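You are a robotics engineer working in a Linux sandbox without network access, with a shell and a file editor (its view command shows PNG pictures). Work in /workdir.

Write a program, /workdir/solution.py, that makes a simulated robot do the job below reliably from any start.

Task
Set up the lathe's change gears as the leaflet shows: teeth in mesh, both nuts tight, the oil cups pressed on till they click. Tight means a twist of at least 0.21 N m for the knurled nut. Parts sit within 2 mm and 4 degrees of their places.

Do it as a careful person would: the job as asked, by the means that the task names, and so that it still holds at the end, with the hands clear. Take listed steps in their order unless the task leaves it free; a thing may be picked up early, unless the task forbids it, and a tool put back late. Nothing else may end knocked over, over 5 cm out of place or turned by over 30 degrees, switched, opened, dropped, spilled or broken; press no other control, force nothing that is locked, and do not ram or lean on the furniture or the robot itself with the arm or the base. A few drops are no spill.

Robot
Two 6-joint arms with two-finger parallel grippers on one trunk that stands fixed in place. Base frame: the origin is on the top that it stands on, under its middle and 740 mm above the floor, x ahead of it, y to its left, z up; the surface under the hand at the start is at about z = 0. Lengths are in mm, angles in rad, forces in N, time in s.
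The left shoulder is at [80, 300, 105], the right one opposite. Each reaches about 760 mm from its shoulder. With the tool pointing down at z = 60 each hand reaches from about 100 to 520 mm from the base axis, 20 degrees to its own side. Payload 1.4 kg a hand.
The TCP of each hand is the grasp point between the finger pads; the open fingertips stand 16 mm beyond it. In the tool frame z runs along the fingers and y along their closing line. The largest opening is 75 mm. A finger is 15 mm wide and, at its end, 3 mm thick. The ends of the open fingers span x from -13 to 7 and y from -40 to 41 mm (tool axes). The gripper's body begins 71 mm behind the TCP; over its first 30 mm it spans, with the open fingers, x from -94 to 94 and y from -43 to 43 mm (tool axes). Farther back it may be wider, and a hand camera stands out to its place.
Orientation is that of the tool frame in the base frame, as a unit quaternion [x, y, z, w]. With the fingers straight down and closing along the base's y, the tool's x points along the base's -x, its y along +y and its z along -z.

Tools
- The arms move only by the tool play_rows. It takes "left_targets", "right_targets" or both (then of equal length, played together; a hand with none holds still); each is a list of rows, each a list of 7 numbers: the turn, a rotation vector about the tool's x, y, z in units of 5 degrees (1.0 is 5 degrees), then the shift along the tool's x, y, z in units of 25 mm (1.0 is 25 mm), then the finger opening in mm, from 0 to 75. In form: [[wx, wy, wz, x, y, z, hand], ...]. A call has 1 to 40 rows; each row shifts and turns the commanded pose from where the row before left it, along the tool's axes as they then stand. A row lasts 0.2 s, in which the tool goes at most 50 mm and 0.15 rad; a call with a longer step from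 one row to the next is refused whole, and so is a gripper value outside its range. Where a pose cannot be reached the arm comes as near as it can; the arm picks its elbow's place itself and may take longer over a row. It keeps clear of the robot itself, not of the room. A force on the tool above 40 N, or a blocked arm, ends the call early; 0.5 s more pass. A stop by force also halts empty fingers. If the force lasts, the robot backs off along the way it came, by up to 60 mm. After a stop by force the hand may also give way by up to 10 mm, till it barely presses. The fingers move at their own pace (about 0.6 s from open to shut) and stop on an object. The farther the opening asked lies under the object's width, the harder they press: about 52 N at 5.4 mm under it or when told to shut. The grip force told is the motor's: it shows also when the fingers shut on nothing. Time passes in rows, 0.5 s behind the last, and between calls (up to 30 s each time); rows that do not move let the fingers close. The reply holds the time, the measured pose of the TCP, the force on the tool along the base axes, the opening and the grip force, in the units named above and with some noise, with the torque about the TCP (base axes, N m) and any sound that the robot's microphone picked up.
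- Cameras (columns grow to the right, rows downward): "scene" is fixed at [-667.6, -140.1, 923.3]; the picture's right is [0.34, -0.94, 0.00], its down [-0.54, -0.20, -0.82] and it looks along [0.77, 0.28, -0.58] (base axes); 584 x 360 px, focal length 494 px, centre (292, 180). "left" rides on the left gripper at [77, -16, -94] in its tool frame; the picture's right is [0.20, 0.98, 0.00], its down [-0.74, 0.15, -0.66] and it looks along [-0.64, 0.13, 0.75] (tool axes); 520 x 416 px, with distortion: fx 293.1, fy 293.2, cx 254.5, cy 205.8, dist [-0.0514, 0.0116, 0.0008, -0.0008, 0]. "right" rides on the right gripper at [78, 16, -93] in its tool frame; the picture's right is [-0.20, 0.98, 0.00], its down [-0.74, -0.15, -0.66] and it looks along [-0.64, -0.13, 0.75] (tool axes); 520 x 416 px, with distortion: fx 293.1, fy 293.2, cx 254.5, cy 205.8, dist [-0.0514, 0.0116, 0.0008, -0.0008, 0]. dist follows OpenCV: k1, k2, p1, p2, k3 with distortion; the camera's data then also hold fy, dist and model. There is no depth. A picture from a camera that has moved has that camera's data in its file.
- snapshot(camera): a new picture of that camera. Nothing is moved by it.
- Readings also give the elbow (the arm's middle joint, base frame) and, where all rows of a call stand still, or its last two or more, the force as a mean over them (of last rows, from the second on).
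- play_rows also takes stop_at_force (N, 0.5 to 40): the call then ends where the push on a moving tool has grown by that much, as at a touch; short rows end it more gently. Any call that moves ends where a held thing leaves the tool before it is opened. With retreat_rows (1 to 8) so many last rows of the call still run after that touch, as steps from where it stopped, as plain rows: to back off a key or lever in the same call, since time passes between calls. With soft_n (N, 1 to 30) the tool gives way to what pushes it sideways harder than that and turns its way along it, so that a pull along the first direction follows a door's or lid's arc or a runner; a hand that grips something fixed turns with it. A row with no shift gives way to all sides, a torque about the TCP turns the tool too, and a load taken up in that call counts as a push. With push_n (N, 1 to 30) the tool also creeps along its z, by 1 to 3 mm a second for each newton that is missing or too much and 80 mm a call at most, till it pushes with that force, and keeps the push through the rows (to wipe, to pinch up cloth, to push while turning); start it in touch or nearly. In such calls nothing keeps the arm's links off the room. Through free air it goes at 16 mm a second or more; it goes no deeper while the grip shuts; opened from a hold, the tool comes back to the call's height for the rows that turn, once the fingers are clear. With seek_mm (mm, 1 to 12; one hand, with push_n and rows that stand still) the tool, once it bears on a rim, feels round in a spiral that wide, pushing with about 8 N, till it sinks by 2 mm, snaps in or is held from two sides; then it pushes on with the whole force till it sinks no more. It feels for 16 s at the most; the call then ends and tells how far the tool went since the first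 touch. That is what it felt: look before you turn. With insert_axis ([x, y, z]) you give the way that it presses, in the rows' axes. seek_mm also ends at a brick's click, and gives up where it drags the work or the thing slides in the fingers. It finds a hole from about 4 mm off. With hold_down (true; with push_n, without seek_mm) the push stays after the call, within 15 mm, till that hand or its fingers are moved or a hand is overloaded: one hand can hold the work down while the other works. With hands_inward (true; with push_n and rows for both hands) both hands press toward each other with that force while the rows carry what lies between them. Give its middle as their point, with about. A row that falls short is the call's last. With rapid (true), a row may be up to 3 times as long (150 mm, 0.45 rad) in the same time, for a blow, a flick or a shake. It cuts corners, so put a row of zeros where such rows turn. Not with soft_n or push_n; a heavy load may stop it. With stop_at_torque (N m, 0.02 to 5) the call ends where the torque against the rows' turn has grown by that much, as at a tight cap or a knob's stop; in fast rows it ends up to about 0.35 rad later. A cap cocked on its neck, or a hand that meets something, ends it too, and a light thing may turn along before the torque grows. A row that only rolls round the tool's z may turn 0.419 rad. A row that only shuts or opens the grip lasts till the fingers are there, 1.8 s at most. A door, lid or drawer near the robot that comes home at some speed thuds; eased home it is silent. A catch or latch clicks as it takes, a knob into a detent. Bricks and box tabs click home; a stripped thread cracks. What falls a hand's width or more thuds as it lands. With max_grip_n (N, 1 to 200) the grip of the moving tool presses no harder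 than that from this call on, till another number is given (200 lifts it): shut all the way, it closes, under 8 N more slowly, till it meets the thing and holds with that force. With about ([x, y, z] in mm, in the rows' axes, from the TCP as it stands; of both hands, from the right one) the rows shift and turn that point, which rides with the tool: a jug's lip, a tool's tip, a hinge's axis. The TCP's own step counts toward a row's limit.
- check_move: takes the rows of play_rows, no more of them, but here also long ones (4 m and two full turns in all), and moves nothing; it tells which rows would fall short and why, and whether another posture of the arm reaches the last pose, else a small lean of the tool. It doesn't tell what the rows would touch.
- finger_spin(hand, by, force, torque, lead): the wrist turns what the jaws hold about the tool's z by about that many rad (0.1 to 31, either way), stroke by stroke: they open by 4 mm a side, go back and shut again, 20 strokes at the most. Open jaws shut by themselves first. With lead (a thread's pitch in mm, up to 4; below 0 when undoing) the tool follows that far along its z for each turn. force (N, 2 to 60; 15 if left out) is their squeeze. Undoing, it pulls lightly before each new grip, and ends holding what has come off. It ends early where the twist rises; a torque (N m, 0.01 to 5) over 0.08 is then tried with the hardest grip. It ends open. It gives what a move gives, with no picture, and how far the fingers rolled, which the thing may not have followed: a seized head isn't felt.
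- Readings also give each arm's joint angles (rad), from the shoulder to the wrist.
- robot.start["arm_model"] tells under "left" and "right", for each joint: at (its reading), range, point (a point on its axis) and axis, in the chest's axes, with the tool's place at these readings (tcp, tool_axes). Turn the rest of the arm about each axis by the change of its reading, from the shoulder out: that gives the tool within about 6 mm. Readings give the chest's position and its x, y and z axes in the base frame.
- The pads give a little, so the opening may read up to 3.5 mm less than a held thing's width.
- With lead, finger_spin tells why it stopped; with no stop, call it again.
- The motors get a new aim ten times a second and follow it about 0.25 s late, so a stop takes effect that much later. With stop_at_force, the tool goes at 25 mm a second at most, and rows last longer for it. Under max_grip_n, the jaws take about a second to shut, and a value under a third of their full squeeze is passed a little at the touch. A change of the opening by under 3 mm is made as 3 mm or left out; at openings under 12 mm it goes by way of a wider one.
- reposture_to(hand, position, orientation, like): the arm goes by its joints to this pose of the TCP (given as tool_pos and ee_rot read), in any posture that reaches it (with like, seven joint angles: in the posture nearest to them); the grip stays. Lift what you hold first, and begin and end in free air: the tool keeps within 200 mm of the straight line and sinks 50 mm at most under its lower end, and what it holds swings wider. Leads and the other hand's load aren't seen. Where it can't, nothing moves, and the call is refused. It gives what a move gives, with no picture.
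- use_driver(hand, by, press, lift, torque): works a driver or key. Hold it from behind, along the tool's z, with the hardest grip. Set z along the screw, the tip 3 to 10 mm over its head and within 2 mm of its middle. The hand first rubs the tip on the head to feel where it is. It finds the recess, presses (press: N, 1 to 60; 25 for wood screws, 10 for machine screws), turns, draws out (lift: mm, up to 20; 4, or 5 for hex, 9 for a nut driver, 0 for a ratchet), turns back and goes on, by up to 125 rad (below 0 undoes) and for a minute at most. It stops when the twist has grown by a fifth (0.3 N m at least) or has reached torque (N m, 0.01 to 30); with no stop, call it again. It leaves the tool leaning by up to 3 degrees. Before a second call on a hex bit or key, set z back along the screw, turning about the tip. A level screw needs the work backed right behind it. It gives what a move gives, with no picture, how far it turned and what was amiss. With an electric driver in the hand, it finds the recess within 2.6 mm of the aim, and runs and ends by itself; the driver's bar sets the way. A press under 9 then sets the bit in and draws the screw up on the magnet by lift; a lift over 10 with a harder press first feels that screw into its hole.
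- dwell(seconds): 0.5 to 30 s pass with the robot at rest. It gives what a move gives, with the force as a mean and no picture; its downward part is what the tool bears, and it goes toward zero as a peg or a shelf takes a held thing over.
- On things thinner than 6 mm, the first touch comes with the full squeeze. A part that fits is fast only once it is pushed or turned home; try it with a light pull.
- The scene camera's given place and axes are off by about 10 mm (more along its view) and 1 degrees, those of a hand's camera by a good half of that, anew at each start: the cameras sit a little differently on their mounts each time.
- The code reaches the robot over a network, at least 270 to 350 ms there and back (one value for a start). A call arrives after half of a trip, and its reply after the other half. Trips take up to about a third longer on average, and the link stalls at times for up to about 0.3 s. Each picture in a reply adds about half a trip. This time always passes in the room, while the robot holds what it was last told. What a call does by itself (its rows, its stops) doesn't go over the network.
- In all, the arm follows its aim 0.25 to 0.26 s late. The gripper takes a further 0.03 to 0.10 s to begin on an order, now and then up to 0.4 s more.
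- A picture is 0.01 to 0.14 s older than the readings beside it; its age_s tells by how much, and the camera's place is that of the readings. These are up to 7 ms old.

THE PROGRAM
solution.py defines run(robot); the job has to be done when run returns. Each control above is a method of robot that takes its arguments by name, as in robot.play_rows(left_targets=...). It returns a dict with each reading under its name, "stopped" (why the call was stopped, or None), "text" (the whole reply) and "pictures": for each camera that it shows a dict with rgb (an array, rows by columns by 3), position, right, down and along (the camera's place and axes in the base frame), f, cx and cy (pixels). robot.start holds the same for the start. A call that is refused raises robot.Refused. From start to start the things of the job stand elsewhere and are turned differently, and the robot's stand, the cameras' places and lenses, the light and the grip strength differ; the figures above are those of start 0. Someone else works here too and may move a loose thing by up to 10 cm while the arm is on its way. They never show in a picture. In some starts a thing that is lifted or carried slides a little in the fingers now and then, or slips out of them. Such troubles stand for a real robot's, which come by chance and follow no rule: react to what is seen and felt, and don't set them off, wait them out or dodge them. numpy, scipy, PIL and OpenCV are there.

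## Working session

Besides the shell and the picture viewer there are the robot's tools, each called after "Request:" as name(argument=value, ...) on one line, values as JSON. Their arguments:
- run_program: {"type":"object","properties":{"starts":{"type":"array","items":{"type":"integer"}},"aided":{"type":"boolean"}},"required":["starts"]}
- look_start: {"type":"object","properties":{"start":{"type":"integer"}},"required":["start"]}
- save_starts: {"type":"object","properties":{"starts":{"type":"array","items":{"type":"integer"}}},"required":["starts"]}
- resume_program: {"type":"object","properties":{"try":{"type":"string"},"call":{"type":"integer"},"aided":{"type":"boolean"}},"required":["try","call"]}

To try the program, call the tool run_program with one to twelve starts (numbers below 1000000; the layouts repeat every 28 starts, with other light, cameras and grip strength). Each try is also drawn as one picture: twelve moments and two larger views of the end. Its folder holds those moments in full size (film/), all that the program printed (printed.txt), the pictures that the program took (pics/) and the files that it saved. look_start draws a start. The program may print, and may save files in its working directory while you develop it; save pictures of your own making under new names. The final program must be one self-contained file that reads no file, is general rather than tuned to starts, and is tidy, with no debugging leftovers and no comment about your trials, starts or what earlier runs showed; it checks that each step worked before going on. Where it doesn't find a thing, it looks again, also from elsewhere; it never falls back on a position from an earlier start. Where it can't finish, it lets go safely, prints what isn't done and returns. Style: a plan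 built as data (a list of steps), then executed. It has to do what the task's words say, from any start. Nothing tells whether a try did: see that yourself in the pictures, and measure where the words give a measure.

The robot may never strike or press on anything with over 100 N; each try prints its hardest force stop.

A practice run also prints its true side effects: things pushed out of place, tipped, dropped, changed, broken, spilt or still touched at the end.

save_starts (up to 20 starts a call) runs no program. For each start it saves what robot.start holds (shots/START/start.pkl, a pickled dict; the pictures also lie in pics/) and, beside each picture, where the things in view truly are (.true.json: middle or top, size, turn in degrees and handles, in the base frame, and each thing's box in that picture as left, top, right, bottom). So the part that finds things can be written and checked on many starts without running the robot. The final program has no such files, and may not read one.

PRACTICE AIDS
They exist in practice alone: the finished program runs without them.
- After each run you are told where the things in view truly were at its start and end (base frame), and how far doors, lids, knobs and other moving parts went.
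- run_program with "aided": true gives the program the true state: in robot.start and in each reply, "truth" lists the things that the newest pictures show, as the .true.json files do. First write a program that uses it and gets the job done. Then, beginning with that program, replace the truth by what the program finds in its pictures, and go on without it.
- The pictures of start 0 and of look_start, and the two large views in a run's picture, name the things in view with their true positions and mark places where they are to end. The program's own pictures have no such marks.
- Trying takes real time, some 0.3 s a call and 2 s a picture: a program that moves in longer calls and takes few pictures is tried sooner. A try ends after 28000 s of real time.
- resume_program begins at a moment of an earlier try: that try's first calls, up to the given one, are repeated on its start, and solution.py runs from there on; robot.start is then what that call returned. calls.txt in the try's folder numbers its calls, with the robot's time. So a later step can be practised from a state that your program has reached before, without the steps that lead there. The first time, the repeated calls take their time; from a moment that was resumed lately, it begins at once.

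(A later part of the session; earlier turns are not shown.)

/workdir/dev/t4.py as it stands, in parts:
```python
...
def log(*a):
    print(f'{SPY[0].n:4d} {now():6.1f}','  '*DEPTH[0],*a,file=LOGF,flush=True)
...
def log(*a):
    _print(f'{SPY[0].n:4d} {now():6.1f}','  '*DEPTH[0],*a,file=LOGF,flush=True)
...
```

Request:
run_program(starts=[1,2,3,5], aided=true)

```text
start 1: the program ran to its end; ended at 1746 s after 750 calls; force stops 0; side effects: cg cup0 is still touched; picture: runs/044_start1/film.png
truly, at the start (base frame, mm): gear plate middle [373.0, 145.0, 53.0], turned -136.0 degrees; flanged bushing middle [698.0, 240.0, 26.0], turned 18.0 degrees; flanged bushing middle [488.0, 394.0, 26.0], turned 90.0 degrees; flanged bushing middle [332.0, 235.0, 26.0], turned -139.0 degrees; small steel gear middle [380.0, 431.0, 12.0], turned -176.0 degrees; large iron gear middle [218.0, 14.0, 14.0], turned -133.0 degrees; small brass gear middle [524.0, 455.0, 12.0], turned -97.0 degrees; large fiber gear middle [576.0, 257.0, 12.0], turned 66.0 degrees; spacer middle [160.0, -152.0, 12.0], turned -51.0 degrees; spacer middle [268.0, -72.0, 12.0], turned 105.0 degrees; tie bar middle [479.0, 115.0, 19.0], turned -135.0 degrees; knurled nut middle [268.0, 287.0, 7.0], turned -116.0 degrees; knurled nut middle [116.0, 201.0, 7.0], turned 177.0 degrees; oil cup middle [433.0, 311.0, 9.0], turned 85.0 degrees; oil cup middle [280.0, 176.0, 9.0], turned -20.0 degrees; oil cup middle [185.0, 191.0, 9.0], turned -174.0 degrees
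truly, at the end (base frame, mm): gear plate middle [373.0, 145.0, 53.0], turned -136.0 degrees; small steel gear middle [424.0, 194.0, 33.0], turned 121.0 degrees; large iron gear middle [378.0, 150.0, 35.0], turned -78.0 degrees; small brass gear middle [378.0, 150.0, 57.0], turned -76.0 degrees; large fiber gear middle [333.0, 107.0, 57.0], turned 37.0 degrees; spacer middle [424.0, 194.0, 57.0], turned -18.0 degrees; tie bar middle [378.0, 150.0, 74.0], turned -136.0 degrees; thick washer middle [332.0, 107.0, 79.0], turned -85.0 degrees; thick washer middle [423.0, 193.0, 80.0], turned -64.0 degrees; knurled nut middle [424.0, 194.0, 89.0], turned 42.0 degrees; knurled nut middle [333.0, 107.0, 88.0], turned 101.0 degrees; oil cup middle [333.0, 105.0, 115.0], turned 47.0 degrees; oil cup middle [378.0, 150.0, 92.0], turned -6.0 degrees; oil cup middle [424.0, 194.0, 106.0], turned 177.0 degrees; gear grease tin middle [269.0, -410.0, 43.0], turned -135.0 degrees; leaflet middle [573.0, -63.0, 133.0], turned -142.0 degrees
334 Trouble: the tie bar could not be lined up with the stud.
379 Trouble: the washer sticks 3 mm above its seat.
414 Trouble: the washer sticks 6 mm above its seat.
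555 Trouble: the knurled nut slipped out of the fingers.
593 Trouble: the knurled nut slipped out of the fingers.
645 Trouble: stopped in row 19 (left hand): the held thing left the tool; the commanded pose is now the measured one.
750 exit call cap

start 2: the program ran to its end; ended at 1709 s after 750 calls; force stops 0; side effects: cg nut0 is still touched; picture: runs/044_start2/film.png
truly, at the start (base frame, mm): gear plate middle [367.0, 154.0, 53.0], turned -134.0 degrees; flanged bushing middle [471.0, 516.0, 26.0], turned -13.0 degrees; flanged bushing middle [480.0, 260.0, 26.0], turned 147.0 degrees; flanged bushing middle [569.0, 478.0, 26.0], turned 61.0 degrees; small steel gear middle [296.0, 256.0, 12.0], turned 48.0 degrees; large iron gear middle [240.0, -159.0, 14.0], turned -139.0 degrees; small brass gear middle [615.0, 286.0, 12.0], turned -64.0 degrees; large fiber gear middle [321.0, 390.0, 12.0], turned 47.0 degrees; spacer middle [107.0, -43.0, 12.0], turned -177.0 degrees; spacer middle [363.0, -128.0, 12.0], turned 144.0 degrees; tie bar middle [479.0, 115.0, 19.0], turned -135.0 degrees; thick washer middle [391.0, 26.0, 17.0], turned -135.0 degrees; thick washer middle [351.0, -14.0, 17.0], turned -138.0 degrees; knurled nut middle [180.0, 155.0, 7.0], turned 137.0 degrees; knurled nut middle [264.0, 34.0, 7.0], turned -81.0 degrees; oil cup middle [369.0, 562.0, 9.0], turned -34.0 degrees
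truly, at the end (base frame, mm): gear plate middle [367.0, 154.0, 53.0], turned -135.0 degrees; small steel gear middle [417.0, 204.0, 33.0], turned 121.0 degrees; large iron gear middle [373.0, 159.0, 35.0], turned -121.0 degrees; small brass gear middle [373.0, 159.0, 57.0], turned -119.0 degrees; large fiber gear middle [328.0, 114.0, 57.0], turned -5.0 degrees; spacer middle [417.0, 204.0, 57.0], turned -103.0 degrees; tie bar middle [372.0, 159.0, 74.0], turned -135.0 degrees; thick washer middle [417.0, 204.0, 80.0], turned -79.0 degrees; thick washer middle [328.0, 114.0, 80.0], turned -75.0 degrees; knurled nut middle [328.0, 114.0, 89.0], turned 162.0 degrees; knurled nut middle [416.0, 204.0, 89.0], turned -23.0 degrees; oil cup middle [369.0, 562.0, 9.0], turned -34.0 degrees; oil cup middle [279.0, -17.0, 9.0], turned 54.0 degrees; oil cup middle [172.0, 244.0, 9.0], turned -149.0 degrees; gear grease tin middle [269.0, -410.0, 43.0], turned -135.0 degrees; leaflet middle [670.0, 48.0, 133.0], turned -140.0 degrees
58 Trouble: the fingers did not get down round the bushing.
301 Trouble: stopped in row 1 (left hand): the held thing left the tool; the commanded pose is now the measured one.
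313 Trouble: stopped in row 5 (left hand): the held thing left the tool; the commanded pose is now the measured one.
323 Trouble: stopped in row 3 (left hand): the held thing left the tool; the commanded pose is now the measured one.
399 Trouble: the tie bar could not be lined up with the stud.
545 Trouble: stopped in row 9 (left hand): the held thing left the tool; the commanded pose is now the measured one.
601 Trouble: stopped in row 11 (left hand): the held thing left the tool; the commanded pose is now the measured one.
724 Trouble: stopped in row 15 (left hand): the held thing left the tool; the commanded pose is now the measured one.
750 exit call cap

start 3: the program ran to its end; ended at 1284 s after 645 calls; force stops 0; side effects: none; picture: runs/044_start3/film.png
truly, at the start (base frame, mm): gear plate middle [380.0, 175.0, 53.0], turned -135.0 degrees; flanged bushing middle [378.0, 408.0, 26.0], turned 42.0 degrees; flanged bushing middle [526.0, 417.0, 26.0], turned -130.0 degrees; flanged bushing middle [298.0, 230.0, 26.0], turned 29.0 degrees; small steel gear middle [624.0, 449.0, 12.0], turned -45.0 degrees; large iron gear middle [182.0, 25.0, 14.0], turned -112.0 degrees; small brass gear middle [517.0, 257.0, 12.0], turned -55.0 degrees; large fiber gear middle [665.0, 320.0, 12.0], turned 64.0 degrees; spacer middle [262.0, -33.0, 12.0], turned 14.0 degrees; spacer middle [226.0, -189.0, 12.0], turned 4.0 degrees; tie bar middle [475.0, 115.0, 19.0], turned -137.0 degrees; thick washer middle [391.0, 26.0, 17.0], turned -135.0 degrees; thick washer middle [351.0, -14.0, 17.0], turned -135.0 degrees; knurled nut middle [222.0, 281.0, 7.0], turned 67.0 degrees; knurled nut middle [231.0, -83.0, 7.0], turned 156.0 degrees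; oil cup middle [490.0, 538.0, 9.0], turned 161.0 degrees
truly, at the end (base frame, mm): gear plate middle [380.0, 175.0, 53.0], turned -135.0 degrees; small steel gear middle [430.0, 225.0, 33.0], turned -32.0 degrees; large iron gear middle [385.0, 180.0, 35.0], turned -93.0 degrees; small brass gear middle [385.0, 181.0, 57.0], turned -98.0 degrees; large fiber gear middle [341.0, 135.0, 57.0], turned 39.0 degrees; spacer middle [431.0, 225.0, 57.0], turned 131.0 degrees; tie bar middle [385.0, 180.0, 74.0], turned -135.0 degrees; thick washer middle [430.0, 225.0, 80.0], turned -70.0 degrees; thick washer middle [341.0, 136.0, 80.0], turned -67.0 degrees; knurled nut middle [341.0, 136.0, 89.0], turned 35.0 degrees; knurled nut middle [430.0, 225.0, 89.0], turned -122.0 degrees; oil cup middle [430.0, 225.0, 106.0], turned 120.0 degrees; oil cup middle [386.0, 180.0, 92.0], turned -14.0 degrees; oil cup middle [341.0, 136.0, 106.0], turned -77.0 degrees; gear grease tin middle [269.0, -410.0, 43.0], turned -135.0 degrees; leaflet middle [504.0, -90.0, 133.0], turned -133.0 degrees
268 Trouble: the fiber gear slipped out of the fingers.
359 Trouble: the washer sticks 4 mm above its seat.
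525 Trouble: the left hand cannot reach [433. 224. 129.].
622 Trouble: the oil cup sticks 3 mm above its seat.
645 All done.

start 5: the program ran to its end; ended at 1406 s after 750 calls; force stops 1, the hardest at 48 N; side effects: cg nut1 is still touched; picture: runs/044_start5/film.png
truly, at the start (base frame, mm): gear plate middle [386.0, 190.0, 53.0], turned -135.0 degrees; flanged bushing middle [206.0, 315.0, 26.0], turned 100.0 degrees; flanged bushing middle [588.0, 424.0, 26.0], turned -87.0 degrees; flanged bushing middle [595.0, 560.0, 26.0], turned -12.0 degrees; small steel gear middle [431.0, 474.0, 12.0], turned -123.0 degrees; large iron gear middle [246.0, 59.0, 14.0], turned -136.0 degrees; small brass gear middle [493.0, 316.0, 12.0], turned 63.0 degrees; large fiber gear middle [692.0, 304.0, 12.0], turned -5.0 degrees; spacer middle [213.0, 136.0, 12.0], turned -109.0 degrees; spacer middle [159.0, -86.0, 12.0], turned 164.0 degrees; tie bar middle [479.0, 115.0, 19.0], turned -135.0 degrees; thick washer middle [394.0, 22.0, 17.0], turned -137.0 degrees; thick washer middle [349.0, -13.0, 17.0], turned -131.0 degrees; knurled nut middle [291.0, -67.0, 7.0], turned -144.0 degrees; knurled nut middle [184.0, 1.0, 7.0], turned 84.0 degrees; oil cup middle [313.0, 334.0, 9.0], turned 16.0 degrees
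truly, at the end (base frame, mm): gear plate middle [386.0, 190.0, 53.0], turned -135.0 degrees; small steel gear middle [436.0, 240.0, 33.0], turned 56.0 degrees; large iron gear middle [392.0, 196.0, 35.0], turned -28.0 degrees; small brass gear middle [392.0, 196.0, 57.0], turned 157.0 degrees; large fiber gear middle [348.0, 151.0, 57.0], turned -30.0 degrees; spacer middle [436.0, 240.0, 57.0], turned 156.0 degrees; tie bar middle [392.0, 196.0, 74.0], turned -135.0 degrees; thick washer middle [436.0, 241.0, 80.0], turned -89.0 degrees; thick washer middle [347.0, 151.0, 80.0], turned -78.0 degrees; knurled nut middle [436.0, 240.0, 89.0], turned -167.0 degrees; knurled nut middle [351.0, 149.0, 114.0], turned 125.0 degrees; oil cup middle [313.0, 334.0, 9.0], turned 16.0 degrees; oil cup middle [442.0, 364.0, 9.0], turned -172.0 degrees; oil cup middle [228.0, 230.0, 9.0], turned -165.0 degrees; gear grease tin middle [269.0, -410.0, 43.0], turned -135.0 degrees; leaflet middle [595.0, -21.0, 133.0], turned -132.0 degrees
86 Trouble: the fingers did not get down round the bushing.
127 Trouble: the bushing sticks 88 mm above its seat.
190 Trouble: stopped in row 6 (left hand): the held thing left the tool; the commanded pose is now the measured one.
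249 Trouble: stopped in row 8 (left hand): the force on the tool passed its limit at 48 N (the readings are from after the stop); the commanded pose is now the measured one.
313 Trouble: the spacer sticks 24 mm above its seat.
590 Trouble: stopped in row 4 (left hand): the held thing left the tool; the commanded pose is now the measured one.
647 Trouble: the washer sticks 4 mm above its seat.
750 exit call cap
```

```bash
cd /workdir
for s in 1 2 3 5; do echo "--- $s"; grep "=====\|PRINT\| end " runs/044_start$s/log.txt | cut -c1-120 | awk '{$1=$1};1' | sed 's/=====//; s/real/r/' | tr '\n' ';'; echo; done
```

```text
--- 1
29 0.0  bushing A r 39 cpu 9;53 0.0  bushing B r 78 cpu 10;75 0.0  bushing C r 112 cpu 11;116 0.0  steel gear A r 183 cpu 15;145 0.0  iron gear B r 244 cpu 16;213 0.0  spacer C r 448 cpu 19;236 0.0  spacer A r 489 cpu 19;260 0.0  brass gear B r 535 cpu 20;291 0.0  fiber gear C r 629 cpu 21;325 0.0  tie bar B r 733 cpu 22;334 0.0 PRINT Trouble: the tie bar could not be lined up with the stud.;350 0.0  washer A r 795 cpu 24;379 650.0 PRINT Trouble: the washer sticks 3 mm above its seat.;383 0.0  washer C r 984 cpu 26;414 726.5 PRINT Trouble: the washer sticks 6 mm above its seat.;418 0.0  knurled nut A r 1271 cpu 29;484 0.0  knurled nut C r 1947 cpu 33;555 1241.8 PRINT Trouble: the knurled nut slipped out of the fingers.;593 1393.3 PRINT Trouble: the knurled nut slipped out of the fingers.;645 1592.7 PRINT Trouble: stopped in row 19 (left hand): the held thing left the tool; the commanded pose is now the m;662 0.0  oil cup A r 3947 cpu 43;689 0.0  oil cup B r 4033 cpu 44;733 0.0  oil cup C r 4188 cpu 46;750 1745.7 PRINT exit call cap;750 1745.7 end r 4264 cpu 47;
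--- 2
25 0.0  bushing A r 36 cpu 8;48 0.0  bushing B r 74 cpu 9;58 93.2 PRINT Trouble: the fingers did not get down round the bushing.;87 0.0  bushing C r 126 cpu 12;113 0.0  steel gear A r 165 cpu 13;138 0.0  iron gear B r 212 cpu 15;208 0.0  spacer C r 337 cpu 23;234 0.0  spacer A r 394 cpu 24;257 0.0  brass gear B r 432 cpu 25;293 0.0  fiber gear C r 558 cpu 28;301 489.2 PRINT Trouble: stopped in row 1 (left hand): the held thing left the tool; the commanded pose is now the me;313 507.0 PRINT Trouble: stopped in row 5 (left hand): the held thing left the tool; the commanded pose is now the me;323 520.6 PRINT Trouble: stopped in row 3 (left hand): the held thing left the tool; the commanded pose is now the me;389 0.0  tie bar B r 898 cpu 32;399 0.0 PRINT Trouble: the tie bar could not be lined up with the stud.;419 0.0  washer A r 994 cpu 34;438 0.0  washer C r 1040 cpu 36;459 0.0  knurled nut A r 1096 cpu 38;545 1016.7 PRINT Trouble: stopped in row 9 (left hand): the held thing left the tool; the commanded pose is now the me;601 1215.2 PRINT Trouble: stopped in row 11 (left hand): the held thing left the tool; the commanded pose is now the m;663 0.0  knurled nut C r 3149 cpu 48;724 1624.0 PRINT Trouble: stopped in row 15 (left hand): the held thing left the tool; the commanded pose is now the m;750 1708.8 PRINT exit call cap;750 1708.8 end r 4001 cpu 51;
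--- 3
25 0.0  bushing A r 36 cpu 8;50 0.0  bushing B r 74 cpu 9;74 0.0  bushing C r 112 cpu 10;98 0.0  steel gear A r 156 cpu 11;143 0.0  iron gear B r 250 cpu 15;167 0.0  spacer C r 303 cpu 16;191 0.0  spacer A r 354 cpu 17;238 0.0  brass gear B r 439 cpu 21;261 0.0  fiber gear C r 493 cpu 22;268 457.2 PRINT Trouble: the fiber gear slipped out of the fingers.;293 0.0  tie bar B r 552 cpu 24;329 0.0  washer A r 612 cpu 29;359 619.2 PRINT Trouble: the washer sticks 4 mm above its seat.;363 0.0  washer C r 796 cpu 30;386 0.0  knurled nut A r 849 cpu 32;451 0.0  knurled nut C r 1383 cpu 35;516 0.0  oil cup A r 1986 cpu 38;525 0.0 PRINT Trouble: the left hand cannot reach [433. 224. 129.].;562 0.0  oil cup B r 2107 cpu 41;589 0.0  oil cup C r 2194 cpu 41;622 1253.3 PRINT Trouble: the oil cup sticks 3 mm above its seat.;645 1283.6 PRINT All done.;645 1283.6 end r 2476 cpu 43;
--- 5
25 0.0  bushing A r 35 cpu 8;48 0.0  bushing B r 72 cpu 9;76 0.0  bushing C r 118 cpu 10;86 144.8 PRINT Trouble: the fingers did not get down round the bushing.;127 229.1 PRINT Trouble: the bushing sticks 88 mm above its seat.;158 0.0  steel gear A r 281 cpu 17;183 0.0  iron gear B r 334 cpu 19;190 334.0 PRINT Trouble: stopped in row 6 (left hand): the held thing left the tool; the commanded pose is now the me;249 426.7 PRINT Trouble: stopped in row 8 (left hand): the force on the tool passed its limit at 48 N (the readings a;253 0.0  spacer C r 568 cpu 22;283 0.0  spacer A r 646 cpu 23;313 545.3 PRINT Trouble: the spacer sticks 24 mm above its seat.;339 0.0  brass gear B r 858 cpu 25;387 0.0  fiber gear C r 1176 cpu 27;583 0.0  tie bar B r 2264 cpu 35;590 1020.5 PRINT Trouble: stopped in row 4 (left hand): the held thing left the tool; the commanded pose is now the me;619 0.0  washer A r 2345 cpu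 37;647 1126.4 PRINT Trouble: the washer sticks 4 mm above its seat.;651 0.0  washer C r 2544 cpu 40;671 0.0  knurled nut A r 2609 cpu 42;737 0.0  knurled nut C r 3292 cpu 45;750 1405.8 PRINT exit call cap;750 1405.8 end r 3312 cpu 45;
```

View /workdir/runs/044_start3/film.png

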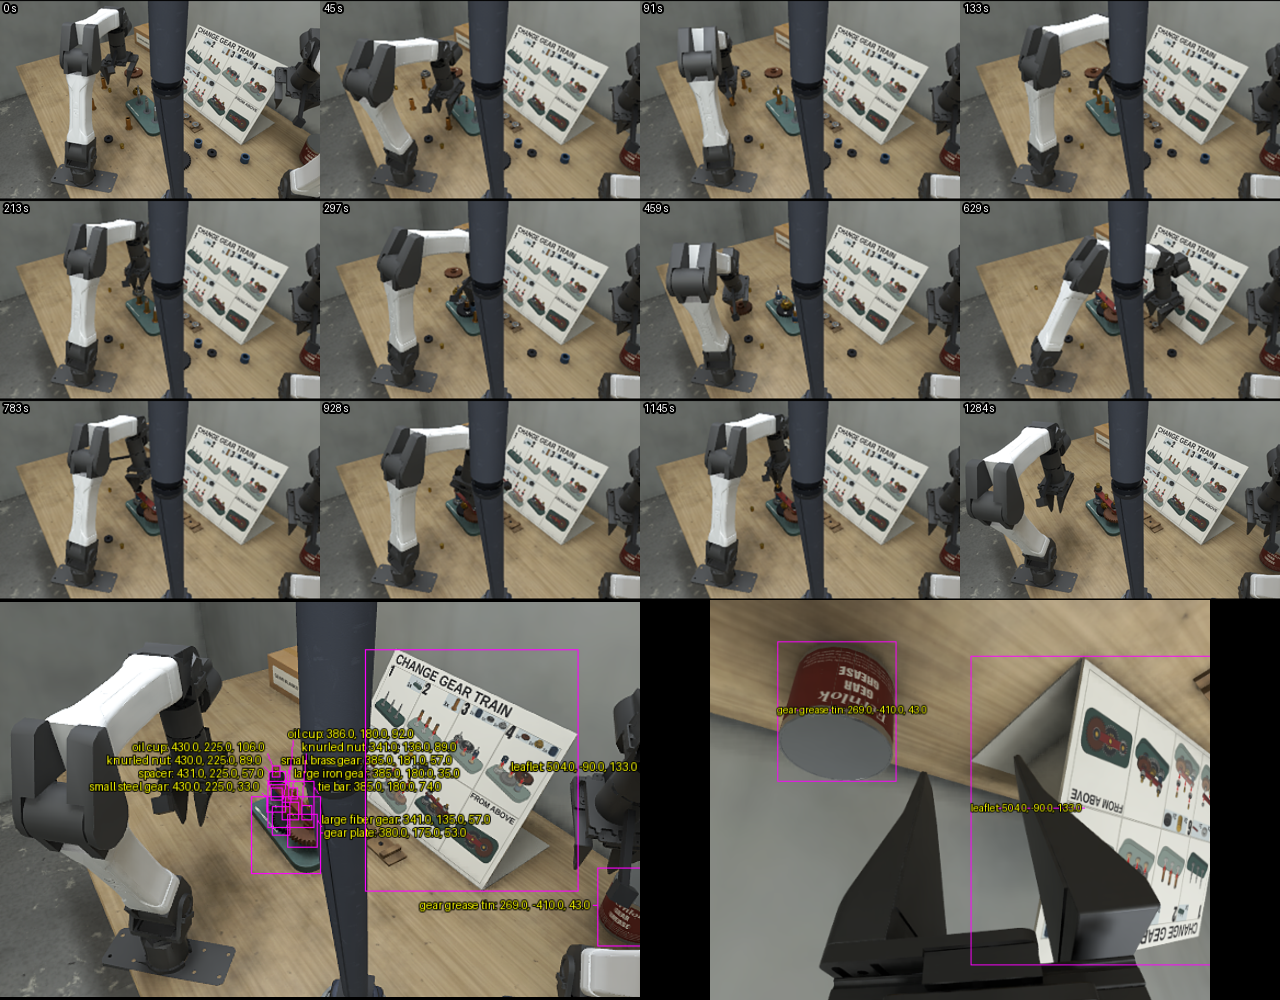

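```bash
cd /workdir && cat > lg.sh <<'E'
#!/bin/bash
# lg.sh run from to [all]
if [ -z "$4" ]; then F='  \. \|travel ->\|  lift\|search\|fit gear plate\|review ->'; else F='XXXX'; fi
awk -v a=$2 -v b=$3 '$1>=a && $1<=b' runs/$1/log.txt | grep -v "$F" | sed -E 's/^ *([0-9]+) +[0-9.]+ +/\1 /; s/ +/ /g; s/\[ /[/g' | cut -c1-${W:-140}
E
chmod +x lg.sh; ./lg.sh 044_start1 145 212 | head -90; echo; ./lg.sh 044_start1 325 417
```

```text
145 look 30
145 height_on_stud -> 23.00647044970256
145 inspect -> 23.00647044970256 seat 21.7 err [-2.1 -0.7 0.3]
145 ===== iron gear B real 244 cpu 16
145 fetch 
145 approach 
147 look 31
147 fit iron gear q 0.85 n 165 [216.9 13.4 -0.7] lean 0.2
147 measure_part -> True [216.8 13.3 -0.1] err [-1.2 -0.7 -2.2]
147 approach -> left tilt 0.22 spare 24
147 take_hold 
150 settle -> [0.5 0.9 -0.9]
151 take_hold -> in_hand [4.7 -0.1 30.5] tilt 0.224 side 0.006
152 line_up 
154 look 32
154 fit iron gear q 0.88 n 135 [374.9 153.8 119. ] lean 0.4
154 measure_held -> True in_hand [4.8 0.1 30.6] tilt 0.220 side 0.006 err [-1.2 -0.2 -2.1]
155 settle -> [-1.1 0.1 2.8]
159 settle -> [0.2 0.6 -0.9]
159 line_up -> None h 73.1 xy [-0.6 -0.2] lean 0.1 yaw 2.95 push 0.0
159 lower 
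160 descend -> [65.1 0. ] h 66.5 xy [0.8 0.2] lean 0.1 yaw 2.94 push 0.0
161 descend -> [50.5 0.6] h 62.1 xy [-0.8 0.4] lean 0.8 yaw 2.95 push 0.5538445753937481
162 descend -> [46.1 5.2] h 62.1 xy [0.6 1.1] lean 1.3 yaw 2.94 push 5.201870075804411
163 descend -> [46.1 11.6] h 58.7 xy [-0.8 0.4] lean 1.2 yaw 2.94 push 11.590058965420083
164 descend -> [42.7 16.6] h 48.6 xy [0.6 0.5] lean 0.6 yaw 2.94 push 16.6208872729115
165 descend -> [32.6 19. ] h 34.4 xy [-0.4 -0.2] lean 0.1 yaw 2.94 push 19.00444589823406
166 descend -> [18.7 19.7] h 31.6 xy [0.4 0.1] lean 0.6 yaw 2.94 push 19.723572474415725
167 descend -> [18.7 24.9] h 27.7 xy [0.5 -2.3] lean 0.1 yaw 2.94 push 24.894234971733102
168 descend -> [18.7 28.5] h 27.4 xy [0.6 -2.8] lean 0.2 yaw 2.94 push 28.503687637094686
169 descend -> [18.7 30. ] h 26.7 xy [1.1 -2.6] lean 0.5 yaw 2.94 push 30.0
170 descend -> [18.7 30. ] h 26.7 xy [0.5 -2.9] lean 0.5 yaw 2.94 push 30.0
171 descend -> [18.7 30. ] h 26.7 xy [0.5 -2.9] lean 0.5 yaw 2.94 push 30.0
172 stir -> [1. 30.] h 28.6 xy [-0.9 -2.3] lean 1.3 yaw 2.93 push 30.0
173 descend -> [18.7 30. ] h 26.4 xy [0.3 -3.7] lean 1.0 yaw 2.94 push 30.0
174 descend -> [18.7 30. ] h 26.3 xy [0.4 -3.7] lean 1.0 yaw 2.94 push 30.0
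175 descend -> [18.7 30. ] h 26.3 xy [0.4 -3.7] lean 1.0 yaw 2.94 push 30.0
176 descend -> [18.7 30. ] h 26.3 xy [0.4 -3.7] lean 1.0 yaw 2.94 push 30.0
177 descend -> [18.7 30. ] h 26.3 xy [0.4 -3.7] lean 1.0 yaw 2.94 push 30.0
178 stir -> [1. 30.] h 28.2 xy [-1. -2.1] lean 1.2 yaw 2.94 push 30.0
179 descend -> [18.7 30. ] h 26.2 xy [0.4 -3.9] lean 1.1 yaw 2.94 push 30.0
180 descend -> [18.7 30. ] h 26.1 xy [0.4 -3.9] lean 1.1 yaw 2.94 push 30.0
181 descend -> [18.7 30. ] h 26.1 xy [0.4 -3.9] lean 1.1 yaw 2.94 push 30.0
182 descend -> [18.7 30. ] h 26.1 xy [0.4 -3.9] lean 1.1 yaw 2.94 push 30.0
183 descend -> [18.7 30. ] h 26.1 xy [0.4 -3.9] lean 1.1 yaw 2.94 push 30.0
184 stir -> [1. 30.] h 28.0 xy [-1. -2.5] lean 1.3 yaw 2.93 push 30.0
185 descend -> [18.7 30. ] h 26.3 xy [0.1 -4. ] lean 1.1 yaw 2.94 push 30.0
186 descend -> [18.7 30. ] h 26.2 xy [0.2 -3.9] lean 1.1 yaw 2.94 push 30.0
187 descend -> [18.7 30. ] h 26.1 xy [0.2 -3.9] lean 1.1 yaw 2.94 push 30.0
188 descend -> [18.7 30. ] h 26.1 xy [0.2 -3.9] lean 1.1 yaw 2.94 push 30.0
189 descend -> [18.7 30. ] h 26.1 xy [0.2 -3.9] lean 1.1 yaw 2.94 push 30.0
190 stir -> [1. 30.] h 28.0 xy [-0.9 -2.1] lean 1.4 yaw 2.94 push 30.0
191 descend -> [18.7 30. ] h 26.0 xy [0.2 -4. ] lean 1.2 yaw 2.94 push 30.0
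192 descend -> [18.7 30. ] h 25.9 xy [0.3 -3.9] lean 1.2 yaw 2.94 push 30.0
193 descend -> [18.7 30. ] h 25.9 xy [0.3 -3.9] lean 1.2 yaw 2.94 push 30.0
194 descend -> [18.7 30. ] h 25.9 xy [0.3 -3.9] lean 1.2 yaw 2.94 push 30.0
195 descend -> [18.7 30. ] h 25.9 xy [0.3 -3.9] lean 1.2 yaw 2.94 push 30.0
196 stir -> [1. 30.] h 27.8 xy [-1.2 -2.1] lean 1.3 yaw 2.94 push 30.0
197 descend -> [18.7 30. ] h 25.8 xy [0. -3.8] lean 1.3 yaw 2.94 push 30.0
198 descend -> [18.7 30. ] h 25.7 xy [0. -3.8] lean 1.2 yaw 2.94 push 30.0
199 descend -> [18.7 30. ] h 25.7 xy [0. -3.8] lean 1.2 yaw 2.94 push 30.0
200 descend -> [18.7 30. ] h 25.7 xy [0.1 -3.7] lean 1.2 yaw 2.94 push 30.0
201 descend -> [18.7 30. ] h 25.7 xy [0.1 -3.7] lean 1.2 yaw 2.94 push 30.0
202 stir -> [1. 30.] h 27.5 xy [-1.1 -2. ] lean 1.3 yaw 2.94 push 30.0
203 descend -> [18.7 30. ] h 25.9 xy [0.2 -3.9] lean 1.2 yaw 2.94 push 30.0
204 descend -> [18.7 30. ] h 25.9 xy [0.2 -3.9] lean 1.2 yaw 2.94 push 30.0
205 descend -> [18.7 30. ] h 25.9 xy [0.1 -3.9] lean 1.2 yaw 2.94 push 30.0
206 descend -> [18.7 30. ] h 25.9 xy [0.2 -3.8] lean 1.2 yaw 2.94 push 30.0
207 descend -> [18.7 30. ] h 25.9 xy [0.2 -3.8] lean 1.2 yaw 2.94 push 30.0
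208 stir -> [1. 30.] h 21.5 xy [-1.4 -1.8] lean 1.3 yaw 2.93 push 30.0
208 lower -> None h 21.5 xy [-1.4 -1.8] lean 1.3 yaw 2.93 push 30.0
209 descend -> [17.5 36. ] h 17.5 xy [0.2 -4.2] lean 1.1 yaw 2.94 push 36.0
209 let_go 
212 inspect 

325 look 46
325 height_on_stud -> 44.55642414708199
325 inspect -> 44.55642414708199 seat 45.4 err [-0.6 -0.1 0.3]
325 ===== tie bar B real 733 cpu 22
325 fetch 
325 approach 
327 look 47
327 fit tie bar q 0.54 n 157 [483.5 119.1 15.5] lean 0.1
327 measure_part -> True [483.5 119.1 15.1] err [4.5 4. 0.1]
327 approach -> left tilt 0.22 spare 24
327 take_hold 
330 settle -> [-1.2 -0.8 0.1]
331 take_hold -> in_hand [2.4 0. 18.1] tilt 0.219 side -0.000
332 line_up 
334 look 48
334 fit tie bar q 0.38 n 117 [379.5 150. 111. ] lean 1.3
334 fit tie bar q 0.75 n 116 [375.5 146.5 109.9] lean 1.6
334 measure_held -> True in_hand [7.1 -0. 17.7] tilt 0.224 side -0.007 err [-1.4 -1.5 0.9]
334 line_up FAILS the tie bar could not be lined up with the stud
334 PRINT Trouble: the tie bar could not be lined up with the stud.
335 line_up 
337 look 49
337 fit tie bar q 0.73 n 116 [375. 150. 112.9] lean 1.3
337 fit tie bar q 0.73 n 109 [371.3 146. 117.1] lean 1.1
337 measure_held -> True in_hand [7.9 -0. 19.4] tilt 0.203 side -0.012 err [-1. -0.1 0.9]
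340 settle -> [-0.4 0.2 -0.6]
340 line_up -> None h 109.6 xy [0.2 -0.5] lean 0.2 yaw 3.14 push 0.0
340 lower 
341 descend -> [101.6 0. ] h 99.9 xy [0.2 -1. ] lean 0.5 yaw 3.14 push 0.0
342 descend -> [83.9 0. ] h 90.7 xy [0.2 -0.6] lean 0.5 yaw -3.14 push 0.0
343 descend -> [74.7 1. ] h 89.7 xy [0.4 -0.9] lean 1.3 yaw 3.14 push 1.0313064996684977
344 stir -> [1.5 4. ] h 82.2 xy [-0.4 -0.7] lean 0.7 yaw -3.13 push 4
345 descend -> [67. 3.3] h 70.9 xy [0.8 0.4] lean 0.1 yaw -3.14 push 3.2819114296864687
345 lower -> None h 70.9 xy [0.8 0.4] lean 0.1 yaw -3.14 push 3.2819114296864687
346 descend -> [66.9 9.3] h 70.6 xy [-0.3 -0.1] lean 0.1 yaw -3.14 push 9.281911429686469
346 let_go 
349 inspect 
350 look 50
350 height_on_stud -> 70.8711894842484
350 inspect -> 70.8711894842484 seat 70.0 err [-1.2 -0.4 -0.1]
350 ===== washer A real 795 cpu 24
350 fetch 
350 approach 
352 look 51
352 fit washer q 0.88 n 48 [347.6 -12.3 15.4] lean 0.1
352 measure_part -> True [347.5 -12.2 15. ] err [-2.5 -1.2 -0. ]
352 approach -> left tilt 0.22 spare 24
352 take_hold 
355 settle -> [-0.1 -0.2 -0.6]
356 take_hold -> in_hand [1.3 0. 14.3] tilt 0.218 side -0.003
357 line_up 
359 look 52
359 fit washer q 0.93 n 41 [422. 193.5 113.4] lean 0.7
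359 measure_held -> True in_hand [2. 0.1 14.1] tilt 0.219 side -0.003 err [-2. -0.5 0.3]
361 settle -> [0.3 -0.8 -1.5]
361 line_up -> None h 108.7 xy [0.3 0.8] lean 0.1 yaw -2.78 push 0.0
361 lower 
362 descend -> [100.7 0. ] h 101.7 xy [0.6 0.5] lean 0.0 yaw -2.78 push 0.0
363 descend -> [85.7 0.1] h 84.0 xy [-0.4 -0.8] lean 0.1 yaw -2.78 push 0.1490126376878699
364 descend -> [75. 0.] h 81.9 xy [0.9 0.7] lean 0.9 yaw -2.78 push 0.0
365 descend -> [75. 1.] h 81.5 xy [0.1 0.2] lean 0.9 yaw -2.78 push 1.0423435798426681
366 stir -> [1.5 3. ] h 82.0 xy [0.2 -0.2] lean 0.3 yaw -2.77 push 3.014767233168269
367 descend -> [75. 2.] h 81.5 xy [-0. -0.1] lean 0.4 yaw -2.77 push 2.014767233168269
368 stir -> [2.5 4. ] h 81.9 xy [0.4 -0.1] lean 0.6 yaw -2.79 push 3.987552495647401
369 descend -> [75. 3.] h 81.5 xy [0.2 -0. ] lean 0.6 yaw -2.78 push 2.987552495647401
370 stir -> [3.5 4. ] h 81.9 xy [0.1 -0.2] lean 0.6 yaw -2.78 push 4
371 descend -> [75. 4.] h 81.5 xy [0.2 0. ] lean 0.8 yaw -2.78 push 3.9630428273713454
372 stir -> [4.5 4. ] h 81.9 xy [0.4 -0.3] lean 0.4 yaw -2.78 push 4
373 descend -> [75. 4.9] h 81.4 xy [1.4 0.5] lean 0.4 yaw -2.78 push 4.941765683685875
374 stir -> [4.5 4. ] h 81.8 xy [0.5 -0.2] lean 0.6 yaw -2.78 push 4
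375 descend -> [75. 5.9] h 81.6 xy [-0. -0.5] lean 0.6 yaw -2.78 push 5.905536296040128
376 stir -> [4.5 4. ] h 81.6 xy [0.4 -0.7] lean 0.5 yaw -2.78 push 4
377 descend -> [75. 6.9] h 81.1 xy [0.7 -0.8] lean 0.4 yaw -2.78 push 6.8891555133630415
378 stir -> [4.5 4. ] h 81.6 xy [0.7 -1.2] lean 0.5 yaw -2.78 push 4
379 descend -> [75. 7.8] h 81.1 xy [0.5 -1.3] lean 0.3 yaw -2.78 push 7.798970393379004
379 lower FAILS the washer sticks 3 mm above its seat
379 PRINT Trouble: the washer sticks 3 mm above its seat.
379 let_go 
382 inspect 
383 look 53
383 height_on_stud -> 77.13513613403389
383 inspect -> 77.13513613403389 seat 78.0 err [-0.9 -0.6 -0.3]
383 ===== washer C real 984 cpu 26
383 fetch 
383 approach 
385 look 54
385 fit washer q 0.85 n 48 [389.3 25.9 15.1] lean 0.0
385 measure_part -> True [389.3 25.9 15. ] err [-1.7 -0.1 -0. ]
385 approach -> left tilt 0.22 spare 24
385 take_hold 
387 settle -> [-0.9 -0.4 -0.5]
388 take_hold -> in_hand [1.7 0. 14.5] tilt 0.218 side -0.001
389 line_up 
391 look 55
391 fit washer q 0.65 n 40 [331.9 105.3 116.9] lean 2.0
391 fit washer q 0.88 n 41 [327.5 103.7 120.2] lean 1.6
391 measure_held -> True in_hand [5.2 -0.3 10.6] tilt 0.237 side 0.000 err [-4.4 -1.3 3.2]
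393 settle -> [-1. 0.1 -0.8]
393 line_up -> None h 109.4 xy [0.7 -0.8] lean 0.2 yaw -2.94 push 0.0
393 lower 
394 descend -> [101.4 0. ] h 103.0 xy [1.2 -1.5] lean 0.2 yaw -2.94 push 0.0
395 descend -> [95. 0.2] h 97.1 xy [1.3 -1.2] lean 0.2 yaw -2.93 push 0.24027143886787028
396 descend -> [81.1 0.6] h 93.0 xy [1.3 -1.4] lean 0.7 yaw -2.94 push 0.5593923638163694
397 descend -> [77. 2.3] h 92.8 xy [1.3 -1.4] lean 1.0 yaw -2.93 push 2.346877445300838
398 stir -> [1.5 4. ] h 92.4 xy [2.2 -1.7] lean 0.5 yaw -2.93 push 4
399 descend -> [76.4 4.7] h 84.2 xy [2.8 -2. ] lean 0.6 yaw -2.93 push 4.702994979166876
400 descend -> [75. 5.9] h 84.1 xy [2.7 -2.2] lean 0.5 yaw -2.93 push 5.872160178705766
401 stir -> [1.5 4. ] h 84.6 xy [2.6 -1.9] lean 0.5 yaw -2.93 push 4
402 descend -> [75. 7.2] h 84.1 xy [2.6 -1.9] lean 0.5 yaw -2.93 push 7.240748097816271
403 stir -> [2.5 4. ] h 84.6 xy [2.4 -1.9] lean 0.7 yaw -2.94 push 4
404 descend -> [75. 8.6] h 84.2 xy [2.7 -1.9] lean 0.7 yaw -2.93 push 8.60203269155203
405 stir -> [3.5 4. ] h 84.2 xy [2.5 -2.3] lean 0.8 yaw -2.94 push 4
406 descend -> [75. 10.] h 83.7 xy [4.2 -2.4] lean 0.7 yaw -2.94 push 9.976980928465252
407 stir -> [4.5 4. ] h 84.1 xy [2.9 -2.6] lean 0.6 yaw -2.94 push 4
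408 descend -> [75. 11.3] h 83.7 xy [3. -2.5] lean 0.6 yaw -2.94 push 11.284396156288548
409 stir -> [4.5 4. ] h 84.1 xy [2.9 -2.4] lean 0.8 yaw -2.94 push 4
410 descend -> [75. 12.6] h 83.8 xy [3.2 -2.6] lean 0.8 yaw -2.94 push 12.585576674911035
411 stir -> [4.5 4. ] h 84.0 xy [2.9 -2.4] lean 0.5 yaw -2.94 push 4
412 descend -> [75. 13.9] h 83.9 xy [3.1 -2.8] lean 0.6 yaw -2.94 push 13.911110802056747
413 stir -> [4.5 4. ] h 83.9 xy [2.9 -2.5] lean 0.8 yaw -2.94 push 4
414 descend -> [75. 15.2] h 83.7 xy [3.3 -2.9] lean 0.8 yaw -2.94 push 15.243270031670955
414 lower FAILS the washer sticks 6 mm above its seat
414 PRINT Trouble: the washer sticks 6 mm above its seat.
414 let_go 
417 inspect 
```

```bash
cd /workdir && ./lg.sh 044_start1 163 173 a | grep " \. "; ./lg.sh 044_start1 207 213 a | grep " \. \|inspect"; ls runs/044_start1/film; echo; for s in 2 3 5; do a=$(grep "===== iron" runs/044_start$s/log.txt | awk '{print $1}'); b=$(grep "===== spacer C" runs/044_start$s/log.txt | awk '{print $1}'); echo "-- $s"; W=75 ./lg.sh 044_start$s $a $b | grep "descend\|stir\|PRINT\|inspect ->"; done
```

```text
163 . 3 l [374.9 150.9 88.1] h-0.01 t-0.24 gap 29.5 F[-1.6 0. 14.7] tz 0.06 
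164 . 3 l [374.3 149.6 77.5] h-0.01 t-0.23 gap 29.5 F[-1.9 1.4 15.5] tz 0.01 
165 . 4 l [374.7 150.7 63. ] h-0.01 t-0.22 gap 29.5 F[-1.3 0.3 15.3] tz 0.03 
166 . 4 l [374.1 150. 60.1] h-0.01 t-0.23 gap 29.5 F[-1.2 0.4 24.8] tz 0.02 
167 . 3 l [372.6 151.5 55.6] h-0.01 t-0.22 gap 29.5 F[-2.5 -0.8 26.2] tz -0.02 
168 . 2 l [372.3 151.8 54.8] h-0.01 t-0.22 gap 29.5 F[-0.9 -0.5 29.8] tz -0.05 
169 . 1 l [372. 151.1 54. ] h-0.01 t-0.22 gap 29.5 F[-2.1 1.1 31.3] tz -0.02 
170 . 1 l [372.2 151.7 54. ] h-0.01 t-0.22 gap 29.5 F[-5.2 1.3 29.5] tz -0.01 
171 . 1 l [372.2 151.7 54. ] h-0.01 t-0.22 gap 29.5 F[-3.5 -0.1 29.1] tz -0.04 
172 . 13 l [373.7 151.9 55.9] h-0.02 t-0.21 gap 29.3 F[-2.7 -0.1 24.4] tz -0.11 
173 . 3 l [371.9 152.2 53.7] h-0.01 t-0.21 gap 29.3 F[-0.3 -1.9 30.1] tz -0.06 
207 . 1 l [371.8 152.2 53.2] h-0.01 t-0.21 gap 29.3 F[-0.9 -2.9 30.9] tz -0.03 
208 . 13 l [374.7 151.9 48.8] h-0.02 t-0.20 gap 29.3 F[-1.2 1.4 21.2] tz -0.21 
209 . 4 l [371.9 152.7 44.1] h-0.01 t-0.20 gap 29.3 F[2.7 -1.7 28.1] tz -0.11 
210 . 3 {'then_open': 44} l [376.2 152.9 51.4] h-0.02 t-0.23 gap 44.4 F[-1.2 1.3 3.8] tz -0.01 
211 . 5 l [375.6 153.4 79.9] h-0.02 t-0.22 gap 44.4 F[0.4 0.5 -3.1] tz -0.01 
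212 . 5 l [378.3 151.8 136.4] h-0.02 t-0.22 gap 44.4 F[-3.6 1.9 -1.8] tz 0.00 
212 inspect 
213 inspect -> 20.677439467886003 seat 21.7 err [-1.5 -0.4 -1.5]
00_0s.png
01_52s.png
02_102s.png
03_165s.png
04_264s.png
05_408s.png
06_629s.png
07_777s.png
08_971s.png
09_1202s.png
10_1488s.png
11_1746s.png

-- 2
138 inspect -> 21.777052831541916 seat 21.7 err [-1.7 0.3 0. ]
195 descend -> [65.5 0. ] h 68.5 xy [0.2 -0.4] lean 0.1 yaw 3.07 push 0.0
196 descend -> [60.5 0.4] h 68.3 xy [0.2 -0.2] lean 0.3 yaw 3.07 push 0.442
197 stir -> [1.5 2.6] h 65.6 xy [-2.5 0.4] lean 0.3 yaw 3.08 push 2.6253251
198 descend -> [49.6 1.6] h 62.2 xy [-0.3 1.5] lean 1.0 yaw 3.07 push 1.625
199 descend -> [46.2 6.6] h 60.6 xy [-0.2 1.8] lean 1.0 yaw 3.07 push 6.638
200 descend -> [44.6 12.4] h 55.2 xy [-0.4 1.3] lean 1.0 yaw 3.07 push 12.3
201 descend -> [39.2 16.7] h 42.4 xy [-0.7 1. ] lean 0.3 yaw 3.07 push 16.6
202 descend -> [26.4 18. ] h 26.8 xy [-0.5 1.4] lean 0.1 yaw 3.07 push 17.9
203 descend -> [18.7 18.1] h 22.0 xy [-0.9 1.2] lean 0.1 yaw 3.07 push 18.0
204 descend -> [18. 24.1] h 22.5 xy [-0.6 1.4] lean 0.4 yaw 3.07 push 24.09
208 inspect -> 21.267915528850555 seat 21.7 err [-0.8 1.9 -1.7]
-- 3
143 inspect -> 20.509654141509365 seat 21.7 err [-0.2 0.6 0.4]
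155 descend -> [63.8 0. ] h 65.8 xy [0.7 0.8] lean 0.1 yaw 3.06 push 0.0
156 descend -> [49.8 0.8] h 62.0 xy [-1. 0.8] lean 0.6 yaw 3.06 push 0.8153
157 descend -> [46. 5.7] h 57.4 xy [0.4 1.2] lean 0.6 yaw 3.06 push 5.66115
158 descend -> [41.4 10.3] h 47.9 xy [-0.6 0.4] lean 0.5 yaw 3.06 push 10.2
159 descend -> [31.9 12.8] h 34.8 xy [-1. 0.2] lean 0.0 yaw 3.06 push 12.82
160 descend -> [18.8 14. ] h 32.0 xy [0.5 0.8] lean 0.5 yaw 3.06 push 13.98
161 descend -> [18.7 19.3] h 32.1 xy [-0.5 0.3] lean 0.5 yaw 3.06 push 19.2
162 stir -> [1. 24.6] h 22.1 xy [-1.3 -1. ] lean 1.2 yaw 3.06 push 24.63334
163 descend -> [18.1 30.6] h 20.3 xy [0.2 -2.3] lean 0.3 yaw 3.06 push 30.6
167 inspect -> 21.715143566073493 seat 21.7 err [0.4 -0. -1.5]
-- 5
183 inspect -> 22.01753858746767 seat 21.7 err [-1.8 0.2 0.4]
190 PRINT Trouble: stopped in row 6 (left hand): the held thing left the to
206 descend -> [65.2 0. ] h 66.2 xy [-1.2 -0.1] lean 0.4 yaw 2.98 push 0.0
207 descend -> [50.2 0.4] h 61.9 xy [-0.4 0.1] lean 0.6 yaw 2.98 push 0.393
208 descend -> [45.9 5.1] h 60.2 xy [0.3 0.3] lean 0.9 yaw 2.98 push 5.0692
209 descend -> [44.2 10.8] h 55.4 xy [-0.1 -0.1] lean 0.9 yaw 2.98 push 10.
210 descend -> [39.4 15.3] h 42.7 xy [0.4 -0.5] lean 0.3 yaw 2.98 push 15.3
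211 descend -> [26.7 16.6] h 32.2 xy [0.9 -0.2] lean 0.0 yaw 2.98 push 16.6
212 descend -> [18.7 18.8] h 31.0 xy [0.7 -0.7] lean 0.4 yaw 2.98 push 18.7
213 stir -> [1. 23.7] h 32.3 xy [-0.1 -1.6] lean 0.3 yaw 2.97 push 23.71989
214 descend -> [18.7 23.7] h 27.3 xy [1.4 -3.3] lean 0.6 yaw 2.97 push 23.7
215 descend -> [18.7 27.2] h 26.4 xy [2.4 -3.4] lean 0.6 yaw 2.97 push 27.1
216 descend -> [18.7 30. ] h 26.5 xy [2.1 -3.7] lean 0.6 yaw 2.97 push 30.0
217 descend -> [18.7 30. ] h 26.4 xy [2.1 -3.7] lean 0.7 yaw 2.97 push 30.0
218 descend -> [18.7 30. ] h 26.4 xy [2.1 -3.7] lean 0.6 yaw 2.97 push 30.0
219 stir -> [1. 30.] h 31.1 xy [-0.1 -1. ] lean 0.4 yaw 2.97 push 30.0
220 descend -> [18.7 30. ] h 25.8 xy [2.3 -2.9] lean 0.9 yaw 2.97 push 30.0
221 descend -> [18.7 30. ] h 25.8 xy [2.3 -2.9] lean 0.9 yaw 2.97 push 30.0
222 descend -> [18.7 30. ] h 25.8 xy [2.3 -2.9] lean 0.9 yaw 2.97 push 30.0
223 descend -> [18.7 30. ] h 25.7 xy [2.3 -2.9] lean 0.9 yaw 2.97 push 30.0
224 descend -> [18.7 30. ] h 25.7 xy [2.2 -2.9] lean 0.9 yaw 2.97 push 30.0
225 stir -> [1. 30.] h 30.8 xy [0. -1.] lean 0.7 yaw 2.96 push 30.0
226 descend -> [18.7 30. ] h 25.9 xy [2.1 -3.4] lean 0.7 yaw 2.96 push 30.0
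227 descend -> [18.7 30. ] h 25.9 xy [2.1 -3.4] lean 0.7 yaw 2.97 push 30.0
228 descend -> [18.7 30. ] h 25.9 xy [2.1 -3.4] lean 0.7 yaw 2.97 push 30.0
229 descend -> [18.7 30. ] h 25.9 xy [2.1 -3.4] lean 0.7 yaw 2.97 push 30.0
230 descend -> [18.7 30. ] h 25.8 xy [2.1 -3.4] lean 0.7 yaw 2.97 push 30.0
231 stir -> [1. 30.] h 29.7 xy [-0. -1.] lean 0.7 yaw 2.96 push 30.0
232 descend -> [18.7 30. ] h 25.6 xy [1.8 -3.4] lean 0.8 yaw 2.97 push 30.0
233 descend -> [18.7 30. ] h 25.5 xy [1.8 -3.4] lean 0.8 yaw 2.97 push 30.0
234 descend -> [18.7 30. ] h 25.5 xy [1.8 -3.4] lean 0.8 yaw 2.97 push 30.0
235 descend -> [18.7 30. ] h 25.5 xy [1.8 -3.4] lean 0.8 yaw 2.97 push 30.0
236 descend -> [18.7 30. ] h 25.5 xy [1.8 -3.4] lean 0.8 yaw 2.97 push 30.0
237 stir -> [1. 30.] h 30.5 xy [-0.1 -1.2] lean 0.9 yaw 2.96 push 30.0
238 descend -> [18.7 30. ] h 25.4 xy [1.7 -3.2] lean 0.8 yaw 2.96 push 30.0
239 descend -> [18.7 30. ] h 25.3 xy [1.7 -3.2] lean 0.8 yaw 2.96 push 30.0
240 descend -> [18.7 30. ] h 25.3 xy [1.6 -3.2] lean 0.9 yaw 2.97 push 30.0
241 descend -> [18.7 30. ] h 25.3 xy [1.6 -3.2] lean 0.9 yaw 2.97 push 30.0
242 descend -> [18.7 30. ] h 25.3 xy [1.6 -3.2] lean 0.9 yaw 2.97 push 30.0
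243 stir -> [1. 30.] h 30.5 xy [0.2 -1.1] lean 0.8 yaw 2.96 push 30.0
244 descend -> [18.7 30. ] h 25.3 xy [1.8 -3.3] lean 0.8 yaw 2.96 push 30.0
245 descend -> [18.7 30. ] h 25.2 xy [1.8 -3.4] lean 0.9 yaw 2.97 push 30.0
246 descend -> [18.7 30. ] h 25.2 xy [1.8 -3.4] lean 0.9 yaw 2.97 push 30.0
247 descend -> [18.7 30. ] h 25.2 xy [1.8 -3.4] lean 0.9 yaw 2.97 push 30.0
248 descend -> [18.7 30. ] h 25.2 xy [1.8 -3.4] lean 0.9 yaw 2.97 push 30.0
249 stir FAILS stopped in row 8 (left hand): the force on the tool passed i
249 PRINT Trouble: stopped in row 8 (left hand): the force on the tool pass
253 inspect -> 22.272935800628318 seat 21.7 err [-1.4 -0.1 -1.4]
```

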